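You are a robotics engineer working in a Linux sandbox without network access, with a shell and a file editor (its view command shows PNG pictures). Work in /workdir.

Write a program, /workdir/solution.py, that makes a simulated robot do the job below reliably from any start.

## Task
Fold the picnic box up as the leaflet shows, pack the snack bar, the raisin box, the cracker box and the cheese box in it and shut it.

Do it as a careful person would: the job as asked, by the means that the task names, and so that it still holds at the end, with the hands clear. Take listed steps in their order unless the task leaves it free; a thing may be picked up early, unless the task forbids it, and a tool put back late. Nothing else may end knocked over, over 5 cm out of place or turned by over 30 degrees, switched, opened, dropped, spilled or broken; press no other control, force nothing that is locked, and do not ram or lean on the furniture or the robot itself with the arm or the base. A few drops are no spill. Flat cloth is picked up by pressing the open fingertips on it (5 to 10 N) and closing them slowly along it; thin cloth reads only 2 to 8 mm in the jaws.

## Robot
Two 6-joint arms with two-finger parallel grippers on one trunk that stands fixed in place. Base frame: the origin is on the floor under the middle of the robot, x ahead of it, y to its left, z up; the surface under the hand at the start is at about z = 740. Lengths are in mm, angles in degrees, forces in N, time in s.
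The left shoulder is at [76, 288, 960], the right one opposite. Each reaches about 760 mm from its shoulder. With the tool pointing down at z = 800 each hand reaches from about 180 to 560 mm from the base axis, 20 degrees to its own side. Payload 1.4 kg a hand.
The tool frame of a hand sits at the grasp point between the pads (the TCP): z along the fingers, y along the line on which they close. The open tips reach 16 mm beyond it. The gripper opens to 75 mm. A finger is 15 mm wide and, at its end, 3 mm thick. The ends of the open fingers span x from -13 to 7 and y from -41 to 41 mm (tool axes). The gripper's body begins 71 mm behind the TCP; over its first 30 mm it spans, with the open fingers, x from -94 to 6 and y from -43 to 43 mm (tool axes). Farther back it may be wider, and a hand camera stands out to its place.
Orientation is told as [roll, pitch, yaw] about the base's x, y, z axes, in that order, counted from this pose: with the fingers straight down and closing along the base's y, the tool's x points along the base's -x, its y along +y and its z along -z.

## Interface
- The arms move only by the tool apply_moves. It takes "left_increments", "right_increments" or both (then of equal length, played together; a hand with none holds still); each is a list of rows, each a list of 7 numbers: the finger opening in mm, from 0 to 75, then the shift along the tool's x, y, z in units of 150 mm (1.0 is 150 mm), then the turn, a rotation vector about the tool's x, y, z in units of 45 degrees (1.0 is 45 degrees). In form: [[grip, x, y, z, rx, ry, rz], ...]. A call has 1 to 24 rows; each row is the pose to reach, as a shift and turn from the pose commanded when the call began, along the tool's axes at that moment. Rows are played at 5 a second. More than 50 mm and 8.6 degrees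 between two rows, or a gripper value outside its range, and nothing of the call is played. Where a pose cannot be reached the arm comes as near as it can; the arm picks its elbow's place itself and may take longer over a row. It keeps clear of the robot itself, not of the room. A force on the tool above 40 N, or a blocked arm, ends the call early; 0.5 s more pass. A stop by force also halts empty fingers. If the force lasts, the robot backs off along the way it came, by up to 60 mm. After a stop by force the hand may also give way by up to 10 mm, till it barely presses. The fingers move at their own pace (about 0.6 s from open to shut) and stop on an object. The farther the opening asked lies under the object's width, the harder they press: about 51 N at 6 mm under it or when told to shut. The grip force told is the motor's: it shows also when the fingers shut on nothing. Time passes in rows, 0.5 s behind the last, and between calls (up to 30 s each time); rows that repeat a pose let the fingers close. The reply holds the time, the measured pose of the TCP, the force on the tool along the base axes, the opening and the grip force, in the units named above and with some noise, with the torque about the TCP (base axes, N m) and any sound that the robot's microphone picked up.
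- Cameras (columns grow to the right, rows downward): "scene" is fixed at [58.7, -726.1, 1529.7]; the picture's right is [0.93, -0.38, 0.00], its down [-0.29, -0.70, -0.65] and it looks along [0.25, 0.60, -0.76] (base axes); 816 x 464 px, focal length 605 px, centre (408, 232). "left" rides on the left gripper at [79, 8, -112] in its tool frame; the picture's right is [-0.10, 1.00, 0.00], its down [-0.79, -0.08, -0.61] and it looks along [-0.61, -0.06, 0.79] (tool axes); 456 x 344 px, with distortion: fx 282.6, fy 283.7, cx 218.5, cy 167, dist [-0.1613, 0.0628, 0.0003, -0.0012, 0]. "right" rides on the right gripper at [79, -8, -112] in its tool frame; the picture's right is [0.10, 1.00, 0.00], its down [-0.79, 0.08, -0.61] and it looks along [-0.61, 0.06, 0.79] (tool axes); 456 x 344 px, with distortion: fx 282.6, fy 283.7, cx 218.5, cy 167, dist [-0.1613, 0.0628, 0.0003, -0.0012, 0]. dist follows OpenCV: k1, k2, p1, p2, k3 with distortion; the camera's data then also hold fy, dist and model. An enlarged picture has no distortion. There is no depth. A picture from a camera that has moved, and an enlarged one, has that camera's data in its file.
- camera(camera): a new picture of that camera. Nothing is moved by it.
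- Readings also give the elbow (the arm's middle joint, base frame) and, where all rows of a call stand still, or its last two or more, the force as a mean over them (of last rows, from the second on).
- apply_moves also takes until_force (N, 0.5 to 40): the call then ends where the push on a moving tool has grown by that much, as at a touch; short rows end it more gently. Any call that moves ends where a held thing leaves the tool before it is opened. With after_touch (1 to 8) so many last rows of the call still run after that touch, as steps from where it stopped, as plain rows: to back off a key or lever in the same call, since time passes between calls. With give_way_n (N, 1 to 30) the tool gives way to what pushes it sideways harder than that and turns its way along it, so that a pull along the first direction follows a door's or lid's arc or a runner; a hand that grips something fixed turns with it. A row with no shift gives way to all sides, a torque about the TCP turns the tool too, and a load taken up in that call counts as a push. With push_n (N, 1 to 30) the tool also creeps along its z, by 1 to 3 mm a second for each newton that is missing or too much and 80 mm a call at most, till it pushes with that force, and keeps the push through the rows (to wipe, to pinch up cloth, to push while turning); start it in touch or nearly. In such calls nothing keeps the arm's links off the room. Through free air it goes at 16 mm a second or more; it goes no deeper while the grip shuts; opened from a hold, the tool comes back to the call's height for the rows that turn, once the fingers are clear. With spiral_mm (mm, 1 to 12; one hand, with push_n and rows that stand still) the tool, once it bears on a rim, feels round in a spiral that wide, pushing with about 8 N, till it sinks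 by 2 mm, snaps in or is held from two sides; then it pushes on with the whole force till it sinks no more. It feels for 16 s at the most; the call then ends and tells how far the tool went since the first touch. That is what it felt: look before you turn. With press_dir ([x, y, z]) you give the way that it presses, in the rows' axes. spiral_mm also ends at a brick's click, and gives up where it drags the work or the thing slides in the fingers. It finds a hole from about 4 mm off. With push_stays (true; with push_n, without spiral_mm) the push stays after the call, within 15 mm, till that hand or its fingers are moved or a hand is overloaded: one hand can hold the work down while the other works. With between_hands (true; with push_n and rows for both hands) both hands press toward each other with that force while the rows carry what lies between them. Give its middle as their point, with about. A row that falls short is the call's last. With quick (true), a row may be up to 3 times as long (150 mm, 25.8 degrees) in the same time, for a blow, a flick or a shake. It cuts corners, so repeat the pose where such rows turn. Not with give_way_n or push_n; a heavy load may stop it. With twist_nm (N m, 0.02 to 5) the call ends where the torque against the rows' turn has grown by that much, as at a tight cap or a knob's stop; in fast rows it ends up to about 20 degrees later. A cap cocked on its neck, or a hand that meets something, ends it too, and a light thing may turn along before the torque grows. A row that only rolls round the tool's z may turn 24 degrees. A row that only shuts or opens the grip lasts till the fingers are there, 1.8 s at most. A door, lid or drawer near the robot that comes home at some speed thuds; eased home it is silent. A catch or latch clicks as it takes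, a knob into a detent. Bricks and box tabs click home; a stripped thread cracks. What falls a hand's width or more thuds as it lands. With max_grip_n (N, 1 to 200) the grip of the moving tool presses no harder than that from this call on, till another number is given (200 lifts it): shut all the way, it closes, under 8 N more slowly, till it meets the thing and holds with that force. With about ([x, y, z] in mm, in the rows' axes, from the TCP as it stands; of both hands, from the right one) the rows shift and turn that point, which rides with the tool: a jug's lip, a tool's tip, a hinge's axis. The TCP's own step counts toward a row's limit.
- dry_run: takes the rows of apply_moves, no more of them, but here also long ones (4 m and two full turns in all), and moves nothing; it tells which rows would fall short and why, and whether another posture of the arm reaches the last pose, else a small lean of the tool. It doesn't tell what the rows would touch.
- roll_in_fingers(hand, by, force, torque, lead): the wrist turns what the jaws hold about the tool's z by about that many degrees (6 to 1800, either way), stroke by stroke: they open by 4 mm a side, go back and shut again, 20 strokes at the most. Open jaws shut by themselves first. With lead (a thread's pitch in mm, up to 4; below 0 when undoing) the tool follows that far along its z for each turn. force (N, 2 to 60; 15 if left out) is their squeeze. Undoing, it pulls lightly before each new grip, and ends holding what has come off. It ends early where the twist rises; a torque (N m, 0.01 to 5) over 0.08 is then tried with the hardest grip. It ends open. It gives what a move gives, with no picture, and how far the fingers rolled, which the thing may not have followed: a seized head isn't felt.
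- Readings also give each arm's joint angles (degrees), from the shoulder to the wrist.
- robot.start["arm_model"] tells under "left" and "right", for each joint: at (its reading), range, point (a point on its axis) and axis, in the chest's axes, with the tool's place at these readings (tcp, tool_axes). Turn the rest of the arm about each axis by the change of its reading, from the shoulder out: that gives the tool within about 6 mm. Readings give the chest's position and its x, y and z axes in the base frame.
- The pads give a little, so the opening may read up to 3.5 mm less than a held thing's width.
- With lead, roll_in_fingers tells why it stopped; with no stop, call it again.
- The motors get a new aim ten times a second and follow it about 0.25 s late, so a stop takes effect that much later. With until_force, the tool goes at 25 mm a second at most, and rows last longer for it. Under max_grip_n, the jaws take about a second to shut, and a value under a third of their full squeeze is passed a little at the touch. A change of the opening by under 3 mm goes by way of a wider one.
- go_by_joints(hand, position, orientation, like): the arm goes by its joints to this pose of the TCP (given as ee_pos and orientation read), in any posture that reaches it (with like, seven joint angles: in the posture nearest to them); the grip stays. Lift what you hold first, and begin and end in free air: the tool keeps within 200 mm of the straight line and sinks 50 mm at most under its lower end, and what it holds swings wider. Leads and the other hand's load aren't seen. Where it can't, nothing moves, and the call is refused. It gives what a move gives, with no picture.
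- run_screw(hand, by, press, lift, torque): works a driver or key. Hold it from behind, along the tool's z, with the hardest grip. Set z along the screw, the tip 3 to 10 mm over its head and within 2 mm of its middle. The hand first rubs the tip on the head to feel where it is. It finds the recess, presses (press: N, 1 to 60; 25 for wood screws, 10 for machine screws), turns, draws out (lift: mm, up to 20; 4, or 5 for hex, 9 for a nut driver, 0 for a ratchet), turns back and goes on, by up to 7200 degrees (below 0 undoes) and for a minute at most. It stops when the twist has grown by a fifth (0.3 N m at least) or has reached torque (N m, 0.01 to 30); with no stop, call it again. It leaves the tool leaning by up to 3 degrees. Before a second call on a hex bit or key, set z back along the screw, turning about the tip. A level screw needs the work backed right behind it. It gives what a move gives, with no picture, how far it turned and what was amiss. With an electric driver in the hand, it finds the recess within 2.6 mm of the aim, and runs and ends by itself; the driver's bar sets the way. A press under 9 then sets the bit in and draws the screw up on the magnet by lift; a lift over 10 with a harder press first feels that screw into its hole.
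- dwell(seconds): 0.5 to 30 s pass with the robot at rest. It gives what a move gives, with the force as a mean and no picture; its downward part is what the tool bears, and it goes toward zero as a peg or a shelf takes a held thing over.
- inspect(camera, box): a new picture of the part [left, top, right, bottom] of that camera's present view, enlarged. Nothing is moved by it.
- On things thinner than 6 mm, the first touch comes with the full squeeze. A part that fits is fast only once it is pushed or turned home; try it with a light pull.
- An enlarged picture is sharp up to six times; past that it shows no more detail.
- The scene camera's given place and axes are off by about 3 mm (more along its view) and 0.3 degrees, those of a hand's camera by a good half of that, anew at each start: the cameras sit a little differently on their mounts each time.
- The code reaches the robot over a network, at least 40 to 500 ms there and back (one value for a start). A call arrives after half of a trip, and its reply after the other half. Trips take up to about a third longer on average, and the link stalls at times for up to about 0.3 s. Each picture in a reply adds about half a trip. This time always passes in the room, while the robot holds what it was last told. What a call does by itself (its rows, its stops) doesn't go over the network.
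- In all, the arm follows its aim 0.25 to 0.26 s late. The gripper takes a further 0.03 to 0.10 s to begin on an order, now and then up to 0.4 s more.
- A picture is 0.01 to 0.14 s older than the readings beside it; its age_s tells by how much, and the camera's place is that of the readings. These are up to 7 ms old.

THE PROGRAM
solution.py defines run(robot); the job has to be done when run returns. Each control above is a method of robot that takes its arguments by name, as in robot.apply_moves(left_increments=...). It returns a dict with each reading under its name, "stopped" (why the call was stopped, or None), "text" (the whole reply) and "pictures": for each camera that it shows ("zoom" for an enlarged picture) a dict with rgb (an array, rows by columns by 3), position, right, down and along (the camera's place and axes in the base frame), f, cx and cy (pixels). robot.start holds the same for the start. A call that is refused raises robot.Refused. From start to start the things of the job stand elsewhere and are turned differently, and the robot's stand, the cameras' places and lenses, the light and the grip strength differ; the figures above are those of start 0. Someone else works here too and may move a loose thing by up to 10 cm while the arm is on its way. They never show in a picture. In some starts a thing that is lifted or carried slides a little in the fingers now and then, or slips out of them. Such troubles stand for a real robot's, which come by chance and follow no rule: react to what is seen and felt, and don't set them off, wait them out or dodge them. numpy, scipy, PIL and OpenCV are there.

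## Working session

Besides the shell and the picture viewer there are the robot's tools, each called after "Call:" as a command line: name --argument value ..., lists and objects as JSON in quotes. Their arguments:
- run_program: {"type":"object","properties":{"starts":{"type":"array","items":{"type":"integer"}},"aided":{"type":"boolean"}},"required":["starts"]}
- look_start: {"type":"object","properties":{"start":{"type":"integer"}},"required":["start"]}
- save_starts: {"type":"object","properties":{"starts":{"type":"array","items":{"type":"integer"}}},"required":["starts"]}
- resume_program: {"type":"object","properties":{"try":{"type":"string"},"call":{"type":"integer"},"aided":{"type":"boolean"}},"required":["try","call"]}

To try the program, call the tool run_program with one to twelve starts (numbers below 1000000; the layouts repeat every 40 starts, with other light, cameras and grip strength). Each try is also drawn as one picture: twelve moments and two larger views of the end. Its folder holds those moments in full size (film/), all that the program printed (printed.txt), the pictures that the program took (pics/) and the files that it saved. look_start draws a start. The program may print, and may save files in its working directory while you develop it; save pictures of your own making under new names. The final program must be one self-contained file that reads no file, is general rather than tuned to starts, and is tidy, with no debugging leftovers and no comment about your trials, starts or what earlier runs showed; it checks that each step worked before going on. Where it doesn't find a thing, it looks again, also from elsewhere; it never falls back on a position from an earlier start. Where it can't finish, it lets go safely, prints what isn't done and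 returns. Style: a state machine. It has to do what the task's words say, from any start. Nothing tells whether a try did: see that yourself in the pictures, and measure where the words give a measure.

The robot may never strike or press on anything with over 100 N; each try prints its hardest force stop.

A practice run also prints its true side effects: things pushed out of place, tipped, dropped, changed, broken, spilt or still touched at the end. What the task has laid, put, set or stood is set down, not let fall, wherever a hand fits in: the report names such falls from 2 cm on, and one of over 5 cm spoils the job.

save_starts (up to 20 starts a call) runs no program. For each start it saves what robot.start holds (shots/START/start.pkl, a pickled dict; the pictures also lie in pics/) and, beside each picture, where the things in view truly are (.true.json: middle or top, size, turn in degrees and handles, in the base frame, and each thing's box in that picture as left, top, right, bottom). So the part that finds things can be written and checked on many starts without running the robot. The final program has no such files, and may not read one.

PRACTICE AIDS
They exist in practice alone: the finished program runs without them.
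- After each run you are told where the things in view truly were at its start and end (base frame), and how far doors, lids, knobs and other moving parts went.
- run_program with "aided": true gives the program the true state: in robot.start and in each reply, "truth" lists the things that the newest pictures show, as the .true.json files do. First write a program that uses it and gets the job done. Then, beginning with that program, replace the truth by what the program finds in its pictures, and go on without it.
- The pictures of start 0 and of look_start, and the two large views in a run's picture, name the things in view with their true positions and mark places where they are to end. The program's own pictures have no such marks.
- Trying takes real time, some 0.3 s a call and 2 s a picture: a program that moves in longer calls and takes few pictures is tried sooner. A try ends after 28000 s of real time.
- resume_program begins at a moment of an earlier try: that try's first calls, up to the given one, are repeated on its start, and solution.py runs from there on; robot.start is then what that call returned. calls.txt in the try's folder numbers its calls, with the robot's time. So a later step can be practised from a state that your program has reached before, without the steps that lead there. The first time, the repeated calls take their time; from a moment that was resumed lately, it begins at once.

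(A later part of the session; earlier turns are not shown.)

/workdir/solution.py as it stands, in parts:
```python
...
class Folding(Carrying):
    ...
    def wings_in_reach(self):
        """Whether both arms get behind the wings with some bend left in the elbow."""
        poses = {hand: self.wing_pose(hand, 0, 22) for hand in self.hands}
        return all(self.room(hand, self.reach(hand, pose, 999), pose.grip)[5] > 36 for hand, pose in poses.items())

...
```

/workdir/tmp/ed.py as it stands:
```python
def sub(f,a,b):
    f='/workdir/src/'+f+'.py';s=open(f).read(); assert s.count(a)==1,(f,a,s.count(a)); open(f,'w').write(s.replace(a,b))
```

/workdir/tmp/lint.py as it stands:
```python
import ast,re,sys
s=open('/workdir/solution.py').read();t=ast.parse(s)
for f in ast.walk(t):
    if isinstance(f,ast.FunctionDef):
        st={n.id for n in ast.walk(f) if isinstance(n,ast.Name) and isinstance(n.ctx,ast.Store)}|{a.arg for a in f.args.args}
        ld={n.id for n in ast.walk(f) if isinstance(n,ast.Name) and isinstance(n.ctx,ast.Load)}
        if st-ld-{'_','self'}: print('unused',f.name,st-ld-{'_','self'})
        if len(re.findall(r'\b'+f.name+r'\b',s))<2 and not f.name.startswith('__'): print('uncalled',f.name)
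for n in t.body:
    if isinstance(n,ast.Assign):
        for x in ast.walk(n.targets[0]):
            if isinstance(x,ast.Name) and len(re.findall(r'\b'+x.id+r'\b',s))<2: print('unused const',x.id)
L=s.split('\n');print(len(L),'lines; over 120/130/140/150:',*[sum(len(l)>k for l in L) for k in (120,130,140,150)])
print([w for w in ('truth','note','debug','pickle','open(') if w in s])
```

```bash
cd /workdir; grep -n "wings_in_reach" -A14 src/skills.py | head -80; cat tmp/ed.py; cat mk.py
```

```text
704:    def wings_in_reach(self):
705-        """Whether both arms get behind the wings with some bend left in the elbow."""
706-        poses = {hand: self.wing_pose(hand, 0, 22) for hand in self.hands}
707-        return all(self.room(hand, self.reach(hand, pose, 999), pose.grip)[5] > 36 for hand, pose in poses.items())
708-
709-    def fold_wing(self, hand):
710-        """Sweep a wing in and squeeze it against the lid, so that it stays in."""
711-        self.take_tuck(self.other(hand), {hand: drawn_back(self.wing_pose(hand, 0, 22), 45)})
712-        self.move({hand: [self.wing_pose(hand, 0, 22)]})
713-        self.move({hand: [self.wing_pose(hand, a) for a in range(0, 161, 8)]})
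714-        self.wait(3)
715-        self.note("creased")
716-        last = pushing(self.wing_pose(hand, 80))
717-        self.move({hand: [self.wing_pose(hand, a) for a in (140, 120, 100)] + [last, drawn_back(last, 45)]})
718-        self.box.folds[hand.name + " wing"] = 90
def sub(f,a,b):
    f='/workdir/src/'+f+'.py';s=open(f).read(); assert s.count(a)==1,(f,a,s.count(a)); open(f,'w').write(s.replace(a,b))
"""mk.py [LAST] [snapfile [FIRST]]: build a development solution.py;  mk.py final: the clean one"""
import sys,os,re
a=sys.argv[1:]+['']*3
src=''.join(open(f'/workdir/src/{n}.py').read() for n in('base','model','geo','view','hand','snack','rig','skills','job'))
if a[0]=='final':
    src=src.replace("    def note(self, *words, **more): pass\n\n","")
    src=re.sub(r'(?m)^ *self\.(note|tab)\(.*\n','',src)
else:
    src+=f"\nTAIL={os.environ.get('TAIL',40 if a[1] else 1)}\nLAST={a[0]!r}\nFIRST={a[2]!r}\nSNAP={open(a[1]).read() if a[1] else ''!r}\n"+open('/workdir/src/dev.py').read()
    if a[2].startswith('exp'): src+='\n'+open('/workdir/src/exp.py').read()
compile(src,'solution','exec')
open('/workdir/solution.py','w').write(src)
```

```bash
cd /workdir; sed -n 670,860p src/skills.py; cat tmp/wingreach.py
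```

```text
    def tuck_pose(self, hand, lid, tuck, grip=0.0, down=0.0):
        """The fingers astride the end of the tuck flap, with the lid and the flap at these angles."""
        point, R = self.box.folded({"lid": lid, "tuck": tuck}).on("tuck", 293, hand.side * 62)
        radial, outward = R[:, 0], hand.side * R[:, 1]
        return pushing(tip_at(point, axes(-cos(55) * radial - sin(55) * outward, outward), grip), -down * EZ)

    def take_tuck(self, hand, other):
        """Hold the open lid by its tuck flap, while the other hand goes to its goal, if it has one."""
        astride = self.tuck_pose(hand, self.box.folds["lid"], self.box.folds["tuck"], 64)
        self.travel({hand: drawn_back(astride, 50), **other})
        self.move({hand: [astride]}, 14)
        self.set_grip(hand, 0)
        self.note("tuck held", self.opening(hand))
        require(self.holds(hand), "the tuck flap is not in the fingers")
        self.box.folds.update(lid=0, tuck=0)
        self.move({hand: [self.tuck_pose(hand, 0, 0, down=6)]})

    def leave_tuck(self, hand, tuck):
        self.box.folds["tuck"] = tuck
        self.move({hand: [self.tuck_pose(hand, 0, tuck)]})
        self.set_grip(hand, 40)
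        self.move({hand: [drawn_back(self.tuck_pose(hand, 0, tuck, 40), 55)]})

    def wing_pose(self, hand, angle, clear=0.0):
        """One finger on the outside of a wing that is folded by this angle, the other behind the lid."""
        hinge, R = self.box.on("lid", 211, hand.side * 96.5)
        up, outward, inside = R[:, 0], hand.side * R[:, 1], R[:, 2]
        normal = cos(angle) * inside - sin(angle) * outward
        behind = 1.5 + 3 * max(cos(angle), 0) + 2 * sin(angle) + clear
        point = hinge + 42 * (cos(angle) * outward + sin(angle) * inside) - behind * normal
        grip = (point - hinge) @ inside + np.interp(angle, (90, 125), (6, 1.5)) if angle > 90 else 48
        pose = tip_at(point, axes(-cos(25) * outward - sin(25) * up, -up), grip, inside)
        return pushing(pose, np.interp(angle, (0, 20, 100, 140), (0, 3, 3, 0)) * normal)

    def wings_in_reach(self):
        """Whether both arms get behind the wings with some bend left in the elbow."""
        poses = {hand: self.wing_pose(hand, 0, 22) for hand in self.hands}
        return all(self.room(hand, self.reach(hand, pose, 999), pose.grip)[5] > 36 for hand, pose in poses.items())

    def fold_wing(self, hand):
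        """Sweep a wing in and squeeze it against the lid, so that it stays in."""
        self.take_tuck(self.other(hand), {hand: drawn_back(self.wing_pose(hand, 0, 22), 45)})
        self.move({hand: [self.wing_pose(hand, 0, 22)]})
        self.move({hand: [self.wing_pose(hand, a) for a in range(0, 161, 8)]})
        self.wait(3)
        self.note("creased")
        last = pushing(self.wing_pose(hand, 80))
        self.move({hand: [self.wing_pose(hand, a) for a in (140, 120, 100)] + [last, drawn_back(last, 45)]})
        self.box.folds[hand.name + " wing"] = 90
        self.leave_tuck(self.other(hand), 0)

    def crease_tuck(self, hand, other):
        """Turn the tuck flap over with the fingers that hold it, so that it stays half folded."""
        self.take_tuck(hand, other)
        self.move({hand: [self.tuck_pose(hand, -a / 25, a, down=5) for a in (*range(10, 91, 10), 95)]})
        self.wait(3)
        self.note("tuck creased")
        self.move({hand: [self.tuck_pose(hand, 0, a, down=3) for a in (80, 65)]})
        self.leave_tuck(hand, 52)

    def face_pose(self, hand, panel, radius, lid=0.0, tuck=0.0, force=0.0, clear=0.0, drag=0.0):
        """The shut fingers on the outside of a panel at this distance from its crease, with lid and tuck flap at these angles."""
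        hinge, way = PANELS[panel][1:3]
        point, face = self.box.folded({"lid": lid, "tuck": tuck}).on(panel, *(hinge + radius * way)[:2], 0)
        lean = {"back": (45, np.interp(self.box.x, (410, 440), (-14, -7)), 111), "front": (30, 41, 90),
                "tuck": blend(lid + tuck, ((50, 36, 12, 90), (110, 31, 15, 90), (170, 26, 28, 90)))}[panel]
        R = tool_axes(self.box, hand.side, *lean)
        corners = np.array([(x, y, 0) for x in (5.5, -5.5) for y in (-2.5, 2.5)]) @ R.T
        pose = tip_at(point - corners[(corners @ face[:, 2]).argmax()] - clear * face[:, 2], R)
        return pushing(pose, force * face[:, 2] + drag * face[:, 0])

    def crease_lid(self, hand, depth):
        """Push the lid down to this angle by its tuck flap, so that it stays half shut."""
        def on_tuck(*args):
            return self.face_pose(hand, "tuck", *args)

        self.travel({hand: on_tuck(18, 0, 51, 0, 25)})
        self.move({hand: [on_tuck(18, 0, 51), on_tuck(18, 5, 58, 4)]}, 8)
        self.move({hand: [on_tuck(18, a, 58, np.interp(a, (10, 50), (4, 2)), 0, np.interp(a, (30, 60), (0, 1)))
                          for a in (10, 20, 30, 40, *np.linspace(50, depth, 3))]}, 12)
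        self.wait(2)
        self.note("lowering")
        self.move({hand: [on_tuck(18, depth - 12, 55), on_tuck(18, 38, 53), on_tuck(25, 32, 51, 0, 15)]}, 14)
        self.box.folds.update(back=90, lid=35, tuck=51)

    def lift_lid(self, hand):
        """Get the shut fingers under the tuck flap and push the lid open. The other hand stays pressed on a side wall."""
        holder, R = self.other(hand), tool_axes(self.box, hand.side, 30, 35, 90)
        top = tip_at(self.box.at(-30, 105 * holder.side, 66), tool_axes(self.box, holder.side, 25, 5), 2)
        path = [tip_at(self.box.at(66.5 - 146 * sin(a), 15 * hand.side, 63 + 146 * cos(a)), R) for a in range(86, -5, -10)]
        self.travel({holder: shifted(top, 16 * EZ), hand: shifted(path[0], self.box.way(-22, 0, 4))})
        self.true_up(holder)
        self.move({holder: [top, pushing(top, -14 * EZ)], hand: [path[0]] * 2}, 5)
        self.move({hand: [pushing(pose, self.box.way(k / 5, 0, 0)) for k, pose in enumerate(path)]}, 10)
        self.wait(3)
        self.note("opened")
        self.move({hand: [path[-2], drawn_back(path[-3], 40)]})
        self.box.folds.update(lid=7, tuck=20)

    def corner_axes(self, hand, lid, slope):
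        """Tool axes for open fingers whose line falls by this slope from the lid toward its tuck flap, and the way they point."""
        inward, outward = self.box.way(sin(lid + slope - 90), 0, -cos(lid + slope - 90)), self.box.way(0, hand.side, 0)
        return axes(cos(26) * inward - sin(26) * outward, outward), inward

    def corner_pose(self, hand, lid, tuck, radius, force=0.0, drag=0.0, clear=0.0):
        """One finger on the tuck flap at this distance from its crease, the other over the lid."""
        point, face = self.box.folded({"lid": lid, "tuck": tuck}).on("tuck", 259 + radius, 0, 0)
        R, inward = self.corner_axes(hand, lid, 53)
        pose = tip_at(point - (2.4 + clear) * inward, R, 46, self.box.way(-1, 0, 0))
        return pushing(pose, force * face[:, 2] + drag * face[:, 0])

    def press_pose(self, hand, lid, slope, grip, force):
        """One finger on the lid, the other beyond its edge."""
        point, face = self.box.folded({"lid": lid}).on("lid", 224, 0, 0)
        R, inward = self.corner_axes(hand, lid, slope)
        return pushing(tip_at(point - 2.4 * inward, R, grip, self.box.way(1, 0, 0)), force * face[:, 2])

    def shift_box(self, u):
        self.box.x, self.box.y = self.box.at(u, 0, 0)[:2]

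    def back_up(self, hand, stop):
        """Set one hand behind the box as a stop, and feel with the other where the front wall is."""
        self.travel({stop: self.face_pose(stop, "back", 54, clear=25), hand: self.face_pose(hand, "front", 52, clear=14)})
        self.move({stop: [self.face_pose(stop, "back", 54), self.face_pose(stop, "back", 54, force=2)],
                   hand: [self.face_pose(hand, "front", 52, clear=5), self.face_pose(hand, "front", 52, force=4)]}, 5)
        self.note("felt")
        off = self.box.local(self.felt_tip(hand)) - self.box.local(tip_of(hand.pose()))
        require(-3.5 < off[0] < 10 and off[2] > -4, "the front wall is not felt where it was seen")
        self.shift_box(off[0])

    def tuck_in(self, hand, stop):
        """Lead the tuck flap in behind the front wall while the lid comes down, and press it shut."""
        backed, extra = self.box.local(self.felt_tip(stop))[0], np.zeros(3)
        high = tip_at(self.box.at(-108, 0, 195), self.face_pose(hand, "tuck", 0, 90, 60).R)
        self.move({hand: [self.face_pose(hand, "front", 60, clear=22), high, self.corner_pose(hand, 35, 51, 40, clear=22)]}, 25)
        self.true_up(hand)
        for k, row in enumerate(TUCK):
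            path = [self.corner_pose(hand, *blend(k - part, TUCK)) for part in (0.67, 0.33, 0)]
            against = [self.box.way(-max(1.5, pose.push @ self.box.way(1, 0, 0)), 0, 0) for pose in path]
            self.move({hand: [pushing(pose, pose.push + extra) for pose in path],
                       stop: [pushing(stop.pose(), force) for force in against]}, 10)
            self.shift_box(self.box.local(self.felt_tip(stop))[0] - backed)
            off = self.box.local(self.felt_tip(hand)) - self.box.local(tip_of(self.corner_pose(hand, *row[1:])))
            extra = np.clip(extra - self.box.way(*(off * vec(0.3, 0.1, 0.3))), -4, 4)
            self.note("tuck", k, off, extra, self.box.x)
        self.move({hand: [self.press_pose(hand, *row) for row in ((72, 40, 54, 3), (76, 15, 60, 4), (82, 3, 60, 5))],
                   stop: [pushing(stop.pose())] * 3}, 12)
        self.note("free")
        self.press_lid(hand)
        self.leave_back_wall(stop)

    def leave_back_wall(self, hand):
        """Lead the hand out from behind the box; slowly, as a stretched arm swings when it is bent fast."""
        on, off = (self.face_pose(hand, "back", 54, clear=clear) for clear in (0, 15))
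        self.move({hand: [on, off] + [shifted(off, self.box.way(u, hand.side * v, z)) for u, v, z in ((0, 40, 35), (-80, 130, 70))]}, 13)

    def press_lid(self, hand):
        self.move({hand: [self.press_pose(hand, 92, -3, 60, 12)]}, 6)
        self.wait(6)
        self.note("shut")
        self.move({hand: [shifted(self.press_pose(hand, 90, -3, 60, 0), z * EZ) for z in (0, 10, 110)]}, 12)
        self.box.folds.update(lid=90, tuck=90)
import pickle, glob, importlib.util, sys, numpy as np
spec = importlib.util.spec_from_file_location('s', 'solution.py'); S = importlib.util.module_from_spec(spec); spec.loader.exec_module(S)
def job(k):
    start = pickle.load(open(f'shots/{k}/start.pkl', 'rb'))
    class R:
        Refused = KeyError
        def __init__(s): s.start = start
    return S.Job(R())
F = {n: 90 for n in S.NAMES if any(w in n for w in ('outer', 'top', 'inner', 'ear'))}; F.update(front=87, back=88)
if __name__ == '__main__':
    j = job(sys.argv[1])
    print('shoulder', j.hands[1].arm.point[:2].round(), 'elbow lo', j.hands[1].arm.lo[2])
    for pose in ((427, 15, 7), (411, 0, 0), (402, -6, 3), (395, 0, 0), (430, 0, 0), (411, 20, 0), (411, 0, 8), (435, 15, 8)):
        j.box = S.Box(*pose, F); out = []
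        for h in j.hands[::-1]:
            P = [S.drawn_back(j.wing_pose(h, 0, 22), 45), j.wing_pose(h, 0, 22)] + [j.wing_pose(h, a) for a in (0, 24, 48, 96, 160)] + [j.tuck_pose(h, 0, 0), j.tuck_pose(h, -4, 95)]
            r = [h.command(p.p, p.R, h.arm.q0)[2:] for p in P]
            out.append(' '.join('%3d%s' % (q[2] - h.arm.lo[2], '!' if m > 1.5 else ' ') for q, m in r))
        print(pose, ' | '.join(out))
```

```bash
cd /workdir; cat src/job.py; grep -n "def centre" -A50 src/skills.py
```

```text
State = namedtuple("State", "aim folds guesses", defaults=[(), ()])
HINGE = ((0,), (45,), (85,))
ROLLED = ((0, 0, 0), (45, 0, 0), (52, 39, 68), (90, 90, 90))
SLOTS = {"snack bar": (-27, 0, 90, (8, 20)), "raisin box": (27, 52, 0, (40,)),
         "cracker box": (27, 0, 0, (40,)), "cheese box": (27, -52, 0, (40,))}
STATES = {
    "survey": State("find the blank"),
    "clear_table": State("move the snacks out of the way"),
    "back_wall": State("fold up the back wall", ("back", "left back ear", "right back ear"), HINGE),
    "front_wall": State("fold up the front wall", ("front", "left front ear", "right front ear", "back"), HINGE),
    "left_ears": State("fold in the left ears", ("left front ear", "left back ear", "front", "left wing")),
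    "right_ears": State("fold in the right ears", ("right front ear", "right back ear", "front", "right wing")),
    "right_side": State("roll over the right side wall",
                        ("right outer", "right top", "right inner", "front", "right wing"), ROLLED),
    "left_side": State("roll over the left side wall", ("left outer", "left top", "left inner", "left wing"), ROLLED),
    "pack": State("pack the snacks", ("lid",)),
    "right_wing": State("fold in the lid's right wing", ("lid", "right wing", "tuck")),
    "left_wing": State("fold in the lid's left wing", ("lid", "left wing", "tuck")),
    "reopen_lid": State("open the lid again", ("lid", "tuck"), HINGE),
    "tuck_flap": State("fold the tuck flap", ("lid", "tuck")),
    "lower_lid": State("lower the lid", ("lid", "tuck"), HINGE),
    "shut_lid": State("shut the lid", ("lid", "tuck"), HINGE),
}


class Job(Folding):
    """The state machine. Each state is a method that checks its work and returns the name of the next state.

    After a setback the hands let go, the state's folds are looked at anew, and the state goes on from what it finds."""

    PATIENCE, PATIENCE_IN_ALL = 5, 25
    setbacks = 0

    def run(self, state="survey"):
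        in_all = 0
        while state != "done":
            try:
                if self.setbacks:
                    self.recover(state)
                state = getattr(self, state)()
                self.setbacks = 0
            except (Trouble, ValueError, cv2.error, self.robot.Refused) as trouble:
                self.setbacks, in_all = self.setbacks + 1, in_all + 1
                self.note("trouble")
                print("Trying to %s: %s." % (STATES[state].aim, trouble))
                if self.setbacks > self.PATIENCE or in_all > self.PATIENCE_IN_ALL:
                    self.give_up(state)
                    return
        with suppress(Trouble):
            self.travel({hand: self.rest_pose(hand) for hand in self.hands})
        print("The box is folded, packed and shut.")

    def back_off(self):
        """Set down what is carried, let go of the card, and get both hands clear of the box."""
        if self.carried:
            self.put_back(self.worker)
        for hand in (self.worker, self.other(self.worker)):
            with suppress(Trouble):
                if self.rim and self.rim.hand is hand:
                    self.leave_rim()
                else:
                    self.set_grip(hand, min(75, self.opening(hand) + 24) if self.holds(hand) else hand.grip, max_grip_n=200)
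                    clear = drawn_back(hand.pose(), 45)
                    self.move({hand: [clear, shifted(clear, 25 * EZ)]}, 12)
        self.travel({hand: self.rest_pose(hand) for hand in self.hands})

    def recover(self, state):
        self.back_off()
        if state != "survey":
            self.locate(*STATES[state].folds, guesses=STATES[state].guesses, views=[self.look(None)])

    def give_up(self, state):
        with suppress(Trouble):
            self.back_off()
        states = list(STATES)
        print("Not done: %s." % "; ".join(STATES[name].aim for name in states[states.index(state):] if name != "reopen_lid"))

    def survey(self):
        self.box = None
        self.travel({hand: self.rest_pose(hand, 75.0) for hand in self.hands})
        scene = self.look(None)
        self.box = fit_box([scene], search_box([scene], Box(360, 0, 0), 200, 42))[0]
        self.learn_errors(4 if self.setbacks < 2 else 3)
        return "clear_table"

    def clear_table(self):
        """Move the next snack to the side of the table."""
        self.find_snacks()
        for snack in sorted(self.snacks.values(), key=lambda snack: snack.x):
            if np.abs(snack.balls()[:, 1]).min() < 425 and not snack.parked:
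                self.park(snack)
                return "clear_table"
        self.locate()
        return "back_wall"

    def back_wall(self):
        if self.box.folds["back"] > 76:
            return "front_wall"
        self.worker = hand = self.hands[int(self.box.yaw < 0)]
        helper, s, flat = self.other(hand), hand.side, self.box.folds["back"] < FLAT
        if flat:
            places = ((0, 140, 0), (45, 140, 0), (-30, 140, 10), (100, 135, 0), (-40, 120, 25), (170, 110, 0))
            self.slide((np.clip(self.box.x + 15, 300, 345), -40 * s, 18 * s), places, 18)
            self.pry(hand, 1, (0, 30, 60, 20, 0))
        self.pinch_ear(hand, 1)
        if flat:
            self.twist(hand, 1, ((40, 46, 0), (62, 30, 0)), push=3)
            self.let_go(helper)
        self.travel({helper: self.rest_pose(helper)})
        self.twist(hand, 1, ((84, 5, 13, 362, -47 * s, 17 * s), (96, -6, 13, 370, -50 * s, 16 * s),
                             (120, -25, 0, 395, -62 * s, 20 * s), (135, -32, 0, 410, -70 * s, 22 * s), (148, -38, 0)))
        self.thumb_back_wall(hand, helper)
        self.twist(hand, 1, ((110, -17, 2, 428, -25 * s, 22 * s), (90, -14, 6, 440, 0, 22 * s)))
        self.leave_ear(hand)
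        self.box.folds[helper.name + " back ear"] = -15
        self.locate(*STATES["back_wall"].folds)
        require(self.box.folds["back"] > 76, "it does not stay up")
        return "front_wall"

    def front_wall(self):
        if self.box.folds["front"] > 62:
            return "left_ears"
        self.worker = hand = self.hands[int(self.box.yaw > 0)]
        helper = self.other(hand)
        if self.box.folds["front"] < FLAT:
            self.slide((435, 0, -20 * hand.side), ((0, 140, 0), (-25, 140, 0), (-25, 140, 12), (-40, 140, 20)), 26)
        self.pry(hand, -1, (12, 60, 0, 30, 14))
        self.pinch_ear(hand, -1)
        self.twist(hand, -1, ((40, 36, 0), (90, -4, 0), (115, -17, 0), (130, -22, 0)), push=3)
        self.wait(4)
        self.twist(hand, -1, ((76, -6, 0),))
        self.let_go(helper)
        self.travel({helper: self.rest_pose(helper)})
        self.twist(hand, -1, ((76, -6, 3, *WORKPLACE),))
        self.leave_ear(hand)
        self.locate(*STATES["front_wall"].folds)
        require(self.box.folds["front"] > 62, "it does not stay up")
        return "left_ears"

    def fold_ears(self, hand):
        self.centre()
        self.worker, ears = hand, {end: wall_and_ear(hand, end)[1] for end in (-1, 1)}
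        out = [end for end, ear in ears.items() if self.box.folds[ear] < EAR_IN or self.setbacks]
        for end in out:
            for stroke in EAR_STROKES[end]:
                self.sweep_ear(hand, end, *stroke)
        if out:
            self.glance(hand, *ears.values())
            require(all(self.box.folds[ear] == EAR_IN for ear in ears.values()), "an ear does not stay in")

    def left_ears(self):
        self.fold_ears(self.hands[0])
        return "right_ears"

    def right_ears(self):
        self.fold_ears(self.hands[1])
        return "right_side"

    def fold_side(self, hand):
        self.centre()
        self.worker, outer, middle = hand, hand.name + " outer", 104.7 * hand.side
        if self.box.folds[outer] < 20:
            self.fold_ears(hand)
            self.scoop_side(hand)
        if self.box.folds[outer] < ROLLED_IN:
            if self.box.folds[self.other(hand).name + " outer"] < ROLLED_IN:
                self.nudge_back_wall(hand)
            self.glance(hand, outer)
            require(self.box.folds[outer] >= 20, "it does not come off the table")
            self.roll_wall(hand)
            middle = self.seat_tabs(hand)
        self.box.folds.update({hand.name + name: 90 for name in (" outer", " top", " inner", " front ear", " back ear")}, back=86)
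        self.press_top(hand, middle)
        self.follow_rim()
        self.rim = self.rim._replace(rest=88)
        self.leave_rim()
        self.locate(outer, "back")
        require(self.box.folds[outer] >= ROLLED_IN, "it springs open")
        self.box.folds[outer] = 90

    def right_side(self):
        self.fold_side(self.hands[1])
        return "left_side"

    def left_side(self):
        self.fold_side(self.hands[0])
        return "pack"

    def pack(self):
        """Set the next snack in the box: the bar along the front wall, the cartons in a row behind it."""
        self.centre(32 if any(snack.packed for snack in self.snacks.values()) else 18)
        self.find_snacks()
        for name, (u, v, turn, leans) in SLOTS.items():
            snack = self.snacks[name]
            if snack in self.loose():
                self.stow(snack, u, v * (0.82 if snack.size[1] > 40 else 1), turn, leans)
                return "pack"
        self.locate("back", "lid")
        return "right_wing"

    def close_wing(self, hand):
        self.centre(32 if self.wings_in_reach() and self.setbacks != 2 else 8)
        self.worker, wing = hand, hand.name + " wing"
        if self.box.folds[wing] < WING_IN or not self.setbacks:
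            self.fold_wing(hand)
            self.locate(wing, "lid")
            require(self.box.folds[wing] >= WING_IN, "it does not stay in")

    def right_wing(self):
        self.close_wing(self.hands[1])
        return "left_wing"

    def left_wing(self):
        self.close_wing(self.hands[0])
        return "tuck_flap"

    def reopen_lid(self):
        """Open a lid that has come down without its flap going in, and fold that flap anew."""
        helper, hand = self.hands
        self.worker = hand
        self.lift_lid(hand)
        self.glance(hand, "lid", "tuck")
        require(self.box.folds["lid"] < 22, "it does not stay open")
        self.crease_tuck(hand, {})
        self.let_go(helper)
        self.locate("lid", "tuck")
        return "tuck_flap"

    def tuck_flap(self):
        self.centre()
        helper, hand = self.hands
        self.worker = hand
        if self.box.folds["tuck"] < TUCK_IN:
            self.crease_tuck(hand, {helper: self.rest_pose(helper)})
            self.locate("tuck", "lid")
            require(self.box.folds["tuck"] >= TUCK_IN, "it does not stay folded")
        return "lower_lid"

    def lower_lid(self):
        (helper, hand), depth = self.hands, 62
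        self.worker = hand
        for _ in range(3):
            if self.box.folds["lid"] < LOWERED:
                self.travel({helper: self.rest_pose(helper)})
                self.crease_lid(hand, depth)
                self.locate("lid", "tuck")
                depth = min(80, depth + 36 - self.box.folds["lid"])
        require(self.box.folds["lid"] >= LOWERED, "it springs back")
        return "shut_lid"

    def shut_lid(self):
        stop, hand = self.hands
        self.worker, lid = hand, self.box.folds["lid"]
        if lid >= SHUT:
            return "done"
        if lid >= 66:
            self.travel({hand: shifted(self.press_pose(hand, lid, -3, 60, 0), 15 * EZ)})
            self.press_lid(hand)
        elif self.setbacks and not (LOWERED <= lid < 46 and self.box.folds["tuck"] >= TUCK_IN and self.box.is_at(WORKPLACE, 45)):
            return "reopen_lid"
        else:
            self.back_up(hand, stop)
            self.tuck_in(hand, stop)
        self.locate("lid", "tuck")
        require(self.box.folds["lid"] >= SHUT, "it does not stay shut")
        return "done"


def run(robot):
    Job(robot).run()
417:    def centre(self, near=32):
418-        """Carry the box by its front wall to where both hands can work on it, if it is not there."""
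419-        if not self.box.is_at(WORKPLACE, near):
420-            hand = self.hands[int(self.box.y < 0)]
421-            self.take_rim(hand, self.rest_pose(self.other(hand)))
422-            start, path = self.box, []
423-            for share, lift in ((0, 6), (0.5, 6), (1, 6), (1, 0)):
424-                self.box = start.toward(WORKPLACE, share)
425-                path.append(self.rim_pose(hand, self.rim.rest, lift=lift))
426-            self.move({hand: path}, 10, 3)
427-            self.leave_rim()
428-            self.locate("front")
429-
430-    # ---- the back and front walls, which are turned by their ears
431-
432-    def edge_pose(self, hand, end, lift, clear=0.0, z=0.0, push=0.0, down=0.0):
433-        """One finger pad beside the free edge of a back ear (end 1) or front ear (end -1) that is lifted by so much."""
434-        point = self.box.at(end * 91, hand.side * (105 + np.sqrt(62.2 ** 2 - lift ** 2) + clear), lift + z + 0.3)
435-        pose = tip_at(point, tool_axes(self.box, hand.side, 4), 66.0, self.box.way(0, hand.side, 0))
436-        return pushing(pose, self.box.way(0, -hand.side * push, -lift / 62.2 * push - down))
437-
438-    def ear_height(self, hand, end):
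439-        """How high an ear's free edge is over the table."""
440-        return self.box.on(wall_and_ear(hand, end)[1], end * 105, hand.side * 167)[0][2] - TABLE - BOARD / 2
441-
442-    def pry(self, hand, end, place):
443-        """Hold the blank down at a place, and lift an ear's edge by the friction of one finger pad till it stays off the table."""
444-        def at(*args):
445-            return self.edge_pose(hand, end, *args)
446-
447-        ear = wall_and_ear(hand, end)[1]
448-        self.hold(self.other(hand), place, at(0, 18, 35 + self.ear_height(hand, end)))
449-        self.measure([self.look(hand)])
450-        for _ in range(4):
451-            if self.ear_height(hand, end) > 13:
452-                return
453-            self.move({hand: [at(0, 18, 30), at(0, 8, 7)]}, 10)
454-            self.true_up(hand)
455-            self.touch(hand, at(0, 8))
456-            self.move({hand: [at(0, 8, 0, 0, 4)] + [at(0, 0, 0, 7, 5)] * 2 + [at(0, 0, 0, 10, 14)] * 2}, 3)
457-            self.note("pry in")
458-            eased = [at(0, 0, 0, 10, down) for down in (11, 8, 5, 2)]
459-            self.move({hand: eased + [at(z, 0, 0, 10) for z in np.linspace(2.5, 48, 19)]})
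460-            self.note("pry top")
461-            self.move({hand: [at(48), at(48, 20), at(42, 28)]}, 9)
462-            self.box.folds[ear] = 18
463-            self.measure([self.look(hand)], ear)
464-        require(self.ear_height(hand, end) > 13, "the %s does not come off the table" % ear)
465-
466-    def twist_pose(self, hand, end, angle, fold, lift=0.0, box=None):
467-        """The fingers on an ear of the back wall (end 1) or the front wall (end -1), with wall and ear at these angles."""
```

```bash
cd /workdir; python3 - <<'E'
exec(open('tmp/ed.py').read())
sub('skills','pose.grip)[5] > 36 for','pose.grip)[5] > 44 for')
sub('job','self.wings_in_reach() and self.setbacks != 2 else 8','self.wings_in_reach() and self.setbacks % 2 == 0 else 8')
E
python3 mk.py final; python3 tmp/lint.py; cp solution.py tmp/final_084.py; rm -rf tmp/src_084; cp -r src tmp/src_084; python3 tmp/wingreach.py 37; grep -n "def is_at" -A6 src/*.py
```

```text
2067 lines; over 120/130/140/150: 66 9 0 0
[]
shoulder [[  60. -300.  919.]
 [  78. -308.  960.]] elbow lo 4.0
(427, 15, 7)  20!  15!  28   44   55   67   66   33  136  |  63   71   80   86   92   99   96   71  147!
(411, 0, 0)  46   57   68   75   82   90   88   64  145! |  46   58   68   75   82   90   88   64  145!
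(402, -6, 3)  41!  50   61   69   76   86   85   61  146! |  64   72   81   87   93  100   97   73  148!
(395, 0, 0)  55   65   74   81   87   95   94   70  149! |  56   65   75   81   88   95   94   70  149!
(430, 0, 0)  33   46   59   67   75   83   81   55  141  |  33   47   59   67   75   83   81   55  141 
(411, 20, 0)  51   60   70   77   84   91   88   63  143! |  44   54   65   72   79   88   87   64  147!
(411, 0, 8)  29!  25!  36   48   58   70   70   42  140  |  76   82   90   95  101  106  102   79  149!
(435, 15, 8)  14!   1!  22!  31   46   60   59   17  133  |  63   71   80   86   92   98   95   70  146!
src/model.py:95:    def is_at(self, goal, near):
src/model.py-96-        return np.hypot(self.x - goal[0], self.y - goal[1]) < near and abs(self.yaw - goal[2]) < near / 3.5
src/model.py-97-
src/model.py-98-    def contains(self, snack):
src/model.py-99-        return (np.abs(self.local(vec(snack.x, snack.y, TABLE))[:2]) < (66, 105)).all()
src/model.py-100-
src/model.py-101-    def way(self, u, v, z):
```

Call:
run_program --starts '[5044,5045,5046,5047,5048,5049,5050,5051,5052,5053,5054,5055]'

```text
start 5044: the program ran to its end; ended at 802 s after 388 calls; force stops 0; side effects: none; picture: runs/084_start5044/film.png
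truly, at the start (base frame, mm): picnic box middle [355.0, -108.0, 741.0], turned -70.0 degrees; snack bar middle [362.0, 203.0, 750.0], turned -167.0 degrees; picnic box inside top [359.0, -107.0, 743.0], turned -70.0 degrees; raisin box middle [524.0, 173.0, 768.0], turned 163.0 degrees; cracker box middle [618.0, -226.0, 768.0], turned -87.0 degrees; cheese box middle [447.0, -384.0, 765.0], turned -121.0 degrees; picnic box right outer wall middle [402.0, -240.0, 741.0], turned to 0.0 degrees (shut 90.0, open 0.0); picnic box right wall top middle [414.0, -273.0, 741.0], turned to 0.0 degrees (shut 90.0, open 0.0); picnic box right front ear middle [309.0, -268.0, 741.0], turned to -0.0 degrees (shut 90.0, open 0.0); picnic box right inner wall middle [425.0, -306.0, 741.0], turned to 0.0 degrees (shut 90.0, open 0.0); picnic box right back ear middle [492.0, -203.0, 741.0], turned to 0.0 degrees (shut 90.0, open 0.0); picnic box front wall middle [263.0, -141.0, 741.0], turned to 0.0 degrees (shut 90.0, open 0.0); picnic box back wall middle [448.0, -76.0, 741.0], turned to -0.0 degrees (shut 90.0, open 0.0); picnic box left inner wall middle [285.0, 89.0, 741.0], turned to 0.0 degrees (shut 90.0, open 0.0); picnic box left wall top middle [297.0, 56.0, 741.0], turned to 0.0 degrees (shut 90.0, open 0.0); picnic box left outer wall middle [308.0, 23.0, 741.0], turned to 0.0 degrees (shut 90.0, open 0.0)
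truly, at the end (base frame, mm): picnic box left wall top middle [402.0, 109.0, 804.0], turned to 93.7 degrees (shut 90.0, open 0.0); picnic box left outer wall middle [402.0, 112.0, 773.0], turned to 89.6 degrees (shut 90.0, open 0.0); picnic box right front ear middle [383.0, -104.0, 774.0], turned to 89.6 degrees (shut 90.0, open 0.0); picnic box left inner wall middle [402.0, 105.0, 773.0], turned to 85.6 degrees (shut 90.0, open 0.0); picnic box right wall top middle [421.0, -100.0, 804.0], turned to 92.9 degrees (shut 90.0, open 0.0); picnic box left lid wing middle [402.0, 100.0, 779.0], turned to 91.1 degrees (shut 90.0, open 0.0); picnic box right outer wall middle [422.0, -104.0, 773.0], turned to 89.6 degrees (shut 90.0, open 0.0); picnic box right inner wall middle [421.0, -97.0, 773.0], turned to 86.4 degrees (shut 90.0, open 0.0); picnic box right lid wing middle [420.0, -92.0, 779.0], turned to 90.4 degrees (shut 90.0, open 0.0)
truly, parts that move: picnic box right outer wall turns from 90 (shut) to 0 (open) degrees: 0 at the start, -0.1 to 90.3 on the way, 89.6 at the end; picnic box right wall top turns from 90 (shut) to 0 (open) degrees: 0 at the start, 0 to 98.2 on the way, 92.9 at the end; picnic box right front ear turns from 90 (shut) to 0 (open) degrees: -0 at the start, -22.8 to 154.6 on the way, 89.6 at the end; picnic box right inner wall turns from 90 (shut) to 0 (open) degrees: 0 at the start, -0.2 to 110.8 on the way, 86.4 at the end; picnic box right back ear turns from 90 (shut) to 0 (open) degrees: 0 at the start, -42.3 to 150.7 on the way, 89.6 at the end; picnic box front wall turns from 90 (shut) to 0 (open) degrees: 0 at the start, 0 to 126.4 on the way, 86.5 at the end; picnic box back wall turns from 90 (shut) to 0 (open) degrees: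 -0 at the start, -0 to 151.5 on the way, 91.2 at the end; picnic box left inner wall turns from 90 (shut) to 0 (open) degrees: 0 at the start, 0 to 109.5 on the way, 85.6 at the end
Trying to move the snacks out of the way: a move was cut short, stopped in row 8 (left hand): the held thing left the tool; the commanded pose is now the measured one.
The box is folded, packed and shut.

start 5045: the program ran to its end; ended at 726 s after 364 calls; force stops 0; side effects: none; picture: runs/084_start5045/film.png
truly, at the start (base frame, mm): picnic box middle [338.0, -83.0, 741.0], turned -63.0 degrees; snack bar middle [324.0, 325.0, 750.0], turned -10.0 degrees; picnic box inside top [341.0, -81.0, 743.0], turned -63.0 degrees; raisin box middle [404.0, 186.0, 768.0], turned 83.0 degrees; cracker box middle [325.0, -341.0, 768.0], turned -151.0 degrees; cheese box middle [317.0, -470.0, 765.0], turned -150.0 degrees; picnic box left outer wall middle [273.0, 42.0, 741.0], turned to 0.0 degrees (shut 90.0, open 0.0); picnic box left wall top middle [257.0, 73.0, 741.0], turned to 0.0 degrees (shut 90.0, open 0.0); picnic box right front ear middle [314.0, -247.0, 741.0], turned to -0.0 degrees (shut 90.0, open 0.0); picnic box right outer wall middle [402.0, -207.0, 741.0], turned to 0.0 degrees (shut 90.0, open 0.0); picnic box left inner wall middle [241.0, 103.0, 741.0], turned to 0.0 degrees (shut 90.0, open 0.0); picnic box left front ear middle [190.0, -8.0, 741.0], turned to -0.0 degrees (shut 90.0, open 0.0); picnic box right wall top middle [418.0, -238.0, 741.0], turned to 0.0 degrees (shut 90.0, open 0.0); picnic box left back ear middle [361.0, 82.0, 741.0], turned to 0.0 degrees (shut 90.0, open 0.0); picnic box front wall middle [251.0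, -128.0, 741.0], turned to 0.0 degrees (shut 90.0, open 0.0); picnic box right inner wall middle [434.0, -268.0, 741.0], turned to 0.0 degrees (shut 90.0, open 0.0)
truly, at the end (base frame, mm): picnic box left wall top middle [414.0, 112.0, 805.0], turned to 89.8 degrees (shut 90.0, open 0.0); picnic box left outer wall middle [414.0, 115.0, 773.0], turned to 89.6 degrees (shut 90.0, open 0.0); picnic box right front ear middle [388.0, -100.0, 774.0], turned to 89.6 degrees (shut 90.0, open 0.0); picnic box left lid wing middle [414.0, 104.0, 779.0], turned to 89.8 degrees (shut 90.0, open 0.0); picnic box right wall top middle [427.0, -98.0, 804.0], turned to 92.5 degrees (shut 90.0, open 0.0); picnic box right outer wall middle [427.0, -101.0, 773.0], turned to 89.6 degrees (shut 90.0, open 0.0); picnic box right inner wall middle [426.0, -94.0, 773.0], turned to 86.9 degrees (shut 90.0, open 0.0); picnic box right lid wing middle [426.0, -90.0, 779.0], turned to 90.4 degrees (shut 90.0, open 0.0)
truly, parts that move: picnic box left outer wall turns from 90 (shut) to 0 (open) degrees: 0 at the start, -0.4 to 90.4 on the way, 89.6 at the end; picnic box left wall top turns from 90 (shut) to 0 (open) degrees: 0 at the start, 0 to 98.2 on the way, 89.8 at the end; picnic box right front ear turns from 90 (shut) to 0 (open) degrees: -0 at the start, -22.9 to 155.2 on the way, 89.6 at the end; picnic box right outer wall turns from 90 (shut) to 0 (open) degrees: 0 at the start, 0 to 90.4 on the way, 89.6 at the end; picnic box left inner wall turns from 90 (shut) to 0 (open) degrees: 0 at the start, 0 to 105.6 on the way, 89.6 at the end; picnic box left front ear turns from 90 (shut) to 0 (open) degrees: -0 at the start, -0 to 149.7 on the way, 89.6 at the end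; picnic box right wall top turns from 90 (shut) to 0 (open) degrees: 0 at the start, 0 to 98.2 on the way, 92.5 at the end; picnic box left back ear turns from 90 (shut) to 0 (open) degrees: 0 at the start, -39.5 to 149.6 on the way, 89.6 at the end
The box is folded, packed and shut.

start 5046: the program ran to its end; ended at 870 s after 372 calls; force stops 0; side effects: none; picture: runs/084_start5046/film.png
truly, at the start (base frame, mm): picnic box middle [429.0, 63.0, 741.0], turned -72.0 degrees; snack bar middle [321.0, 367.0, 750.0], turned 157.0 degrees; picnic box inside top [433.0, 65.0, 743.0], turned -72.0 degrees; raisin box middle [437.0, 416.0, 768.0], turned -89.0 degrees; cracker box middle [524.0, -232.0, 768.0], turned -134.0 degrees; cheese box middle [655.0, -210.0, 765.0], turned -5.0 degrees; picnic box left outer wall middle [386.0, 197.0, 741.0], turned to 0.0 degrees (shut 90.0, open 0.0); picnic box left wall top middle [375.0, 230.0, 741.0], turned to 0.0 degrees (shut 90.0, open 0.0); picnic box left front ear middle [296.0, 162.0, 741.0], turned to -0.0 degrees (shut 90.0, open 0.0); picnic box left inner wall middle [365.0, 262.0, 741.0], turned to 0.0 degrees (shut 90.0, open 0.0); picnic box left back ear middle [480.0, 221.0, 741.0], turned to 0.0 degrees (shut 90.0, open 0.0); picnic box front wall middle [336.0, 33.0, 741.0], turned to 0.0 degrees (shut 90.0, open 0.0); picnic box back wall middle [523.0, 94.0, 741.0], turned to -0.0 degrees (shut 90.0, open 0.0); picnic box left lid wing middle [579.0, 238.0, 741.0], turned to 0.0 degrees (shut 90.0, open 0.0); picnic box lid middle [614.0, 123.0, 741.0], turned to -0.0 degrees (shut 90.0, open 0.0); picnic box right front ear middle [378.0, -95.0, 741.0], turned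 to -0.0 degrees (shut 90.0, open 0.0)
truly, at the end (base frame, mm): picnic box middle [408.0, 9.0, 741.0], turned -85.0 degrees; picnic box left wall top middle [399.0, 114.0, 805.0], turned to 90.2 degrees (shut 90.0, open 0.0); picnic box left front ear middle [360.0, 110.0, 774.0], turned to 89.5 degrees (shut 90.0, open 0.0); picnic box left outer wall middle [399.0, 117.0, 773.0], turned to 89.6 degrees (shut 90.0, open 0.0); picnic box left inner wall middle [400.0, 110.0, 773.0], turned to 89.1 degrees (shut 90.0, open 0.0); picnic box left lid wing middle [400.0, 105.0, 779.0], turned to 91.0 degrees (shut 90.0, open 0.0); picnic box right front ear middle [378.0, -99.0, 774.0], turned to 89.5 degrees (shut 90.0, open 0.0); picnic box right wall top middle [417.0, -96.0, 804.0], turned to 92.4 degrees (shut 90.0, open 0.0); picnic box right outer wall middle [417.0, -99.0, 773.0], turned to 89.6 degrees (shut 90.0, open 0.0); picnic box right inner wall middle [417.0, -92.0, 773.0], turned to 86.9 degrees (shut 90.0, open 0.0); picnic box right lid wing middle [416.0, -87.0, 779.0], turned to 91.9 degrees (shut 90.0, open 0.0)
truly, parts that move: picnic box left outer wall turns from 90 (shut) to 0 (open) degrees: 0 at the start, -0.1 to 90.4 on the way, 89.6 at the end; picnic box left wall top turns from 90 (shut) to 0 (open) degrees: 0 at the start, 0 to 98.2 on the way, 90.2 at the end; picnic box left front ear turns from 90 (shut) to 0 (open) degrees: -0 at the start, -0 to 153.5 on the way, 89.5 at the end; picnic box left inner wall turns from 90 (shut) to 0 (open) degrees: 0 at the start, 0 to 109 on the way, 89.1 at the end; picnic box left back ear turns from 90 (shut) to 0 (open) degrees: 0 at the start, -39.3 to 146.9 on the way, 89.6 at the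 end; picnic box front wall turns from 90 (shut) to 0 (open) degrees: 0 at the start, 0 to 126.6 on the way, 85.1 at the end; picnic box back wall turns from 90 (shut) to 0 (open) degrees: -0 at the start, -0 to 151.3 on the way, 91.2 at the end; picnic box left lid wing turns from 90 (shut) to 0 (open) degrees: 0 at the start, 0 to 157.1 on the way, 91 at the end
The box is folded, packed and shut.

start 5047: the program ran to its end; ended at 759 s after 364 calls; force stops 0; side effects: none; picture: runs/084_start5047/film.png
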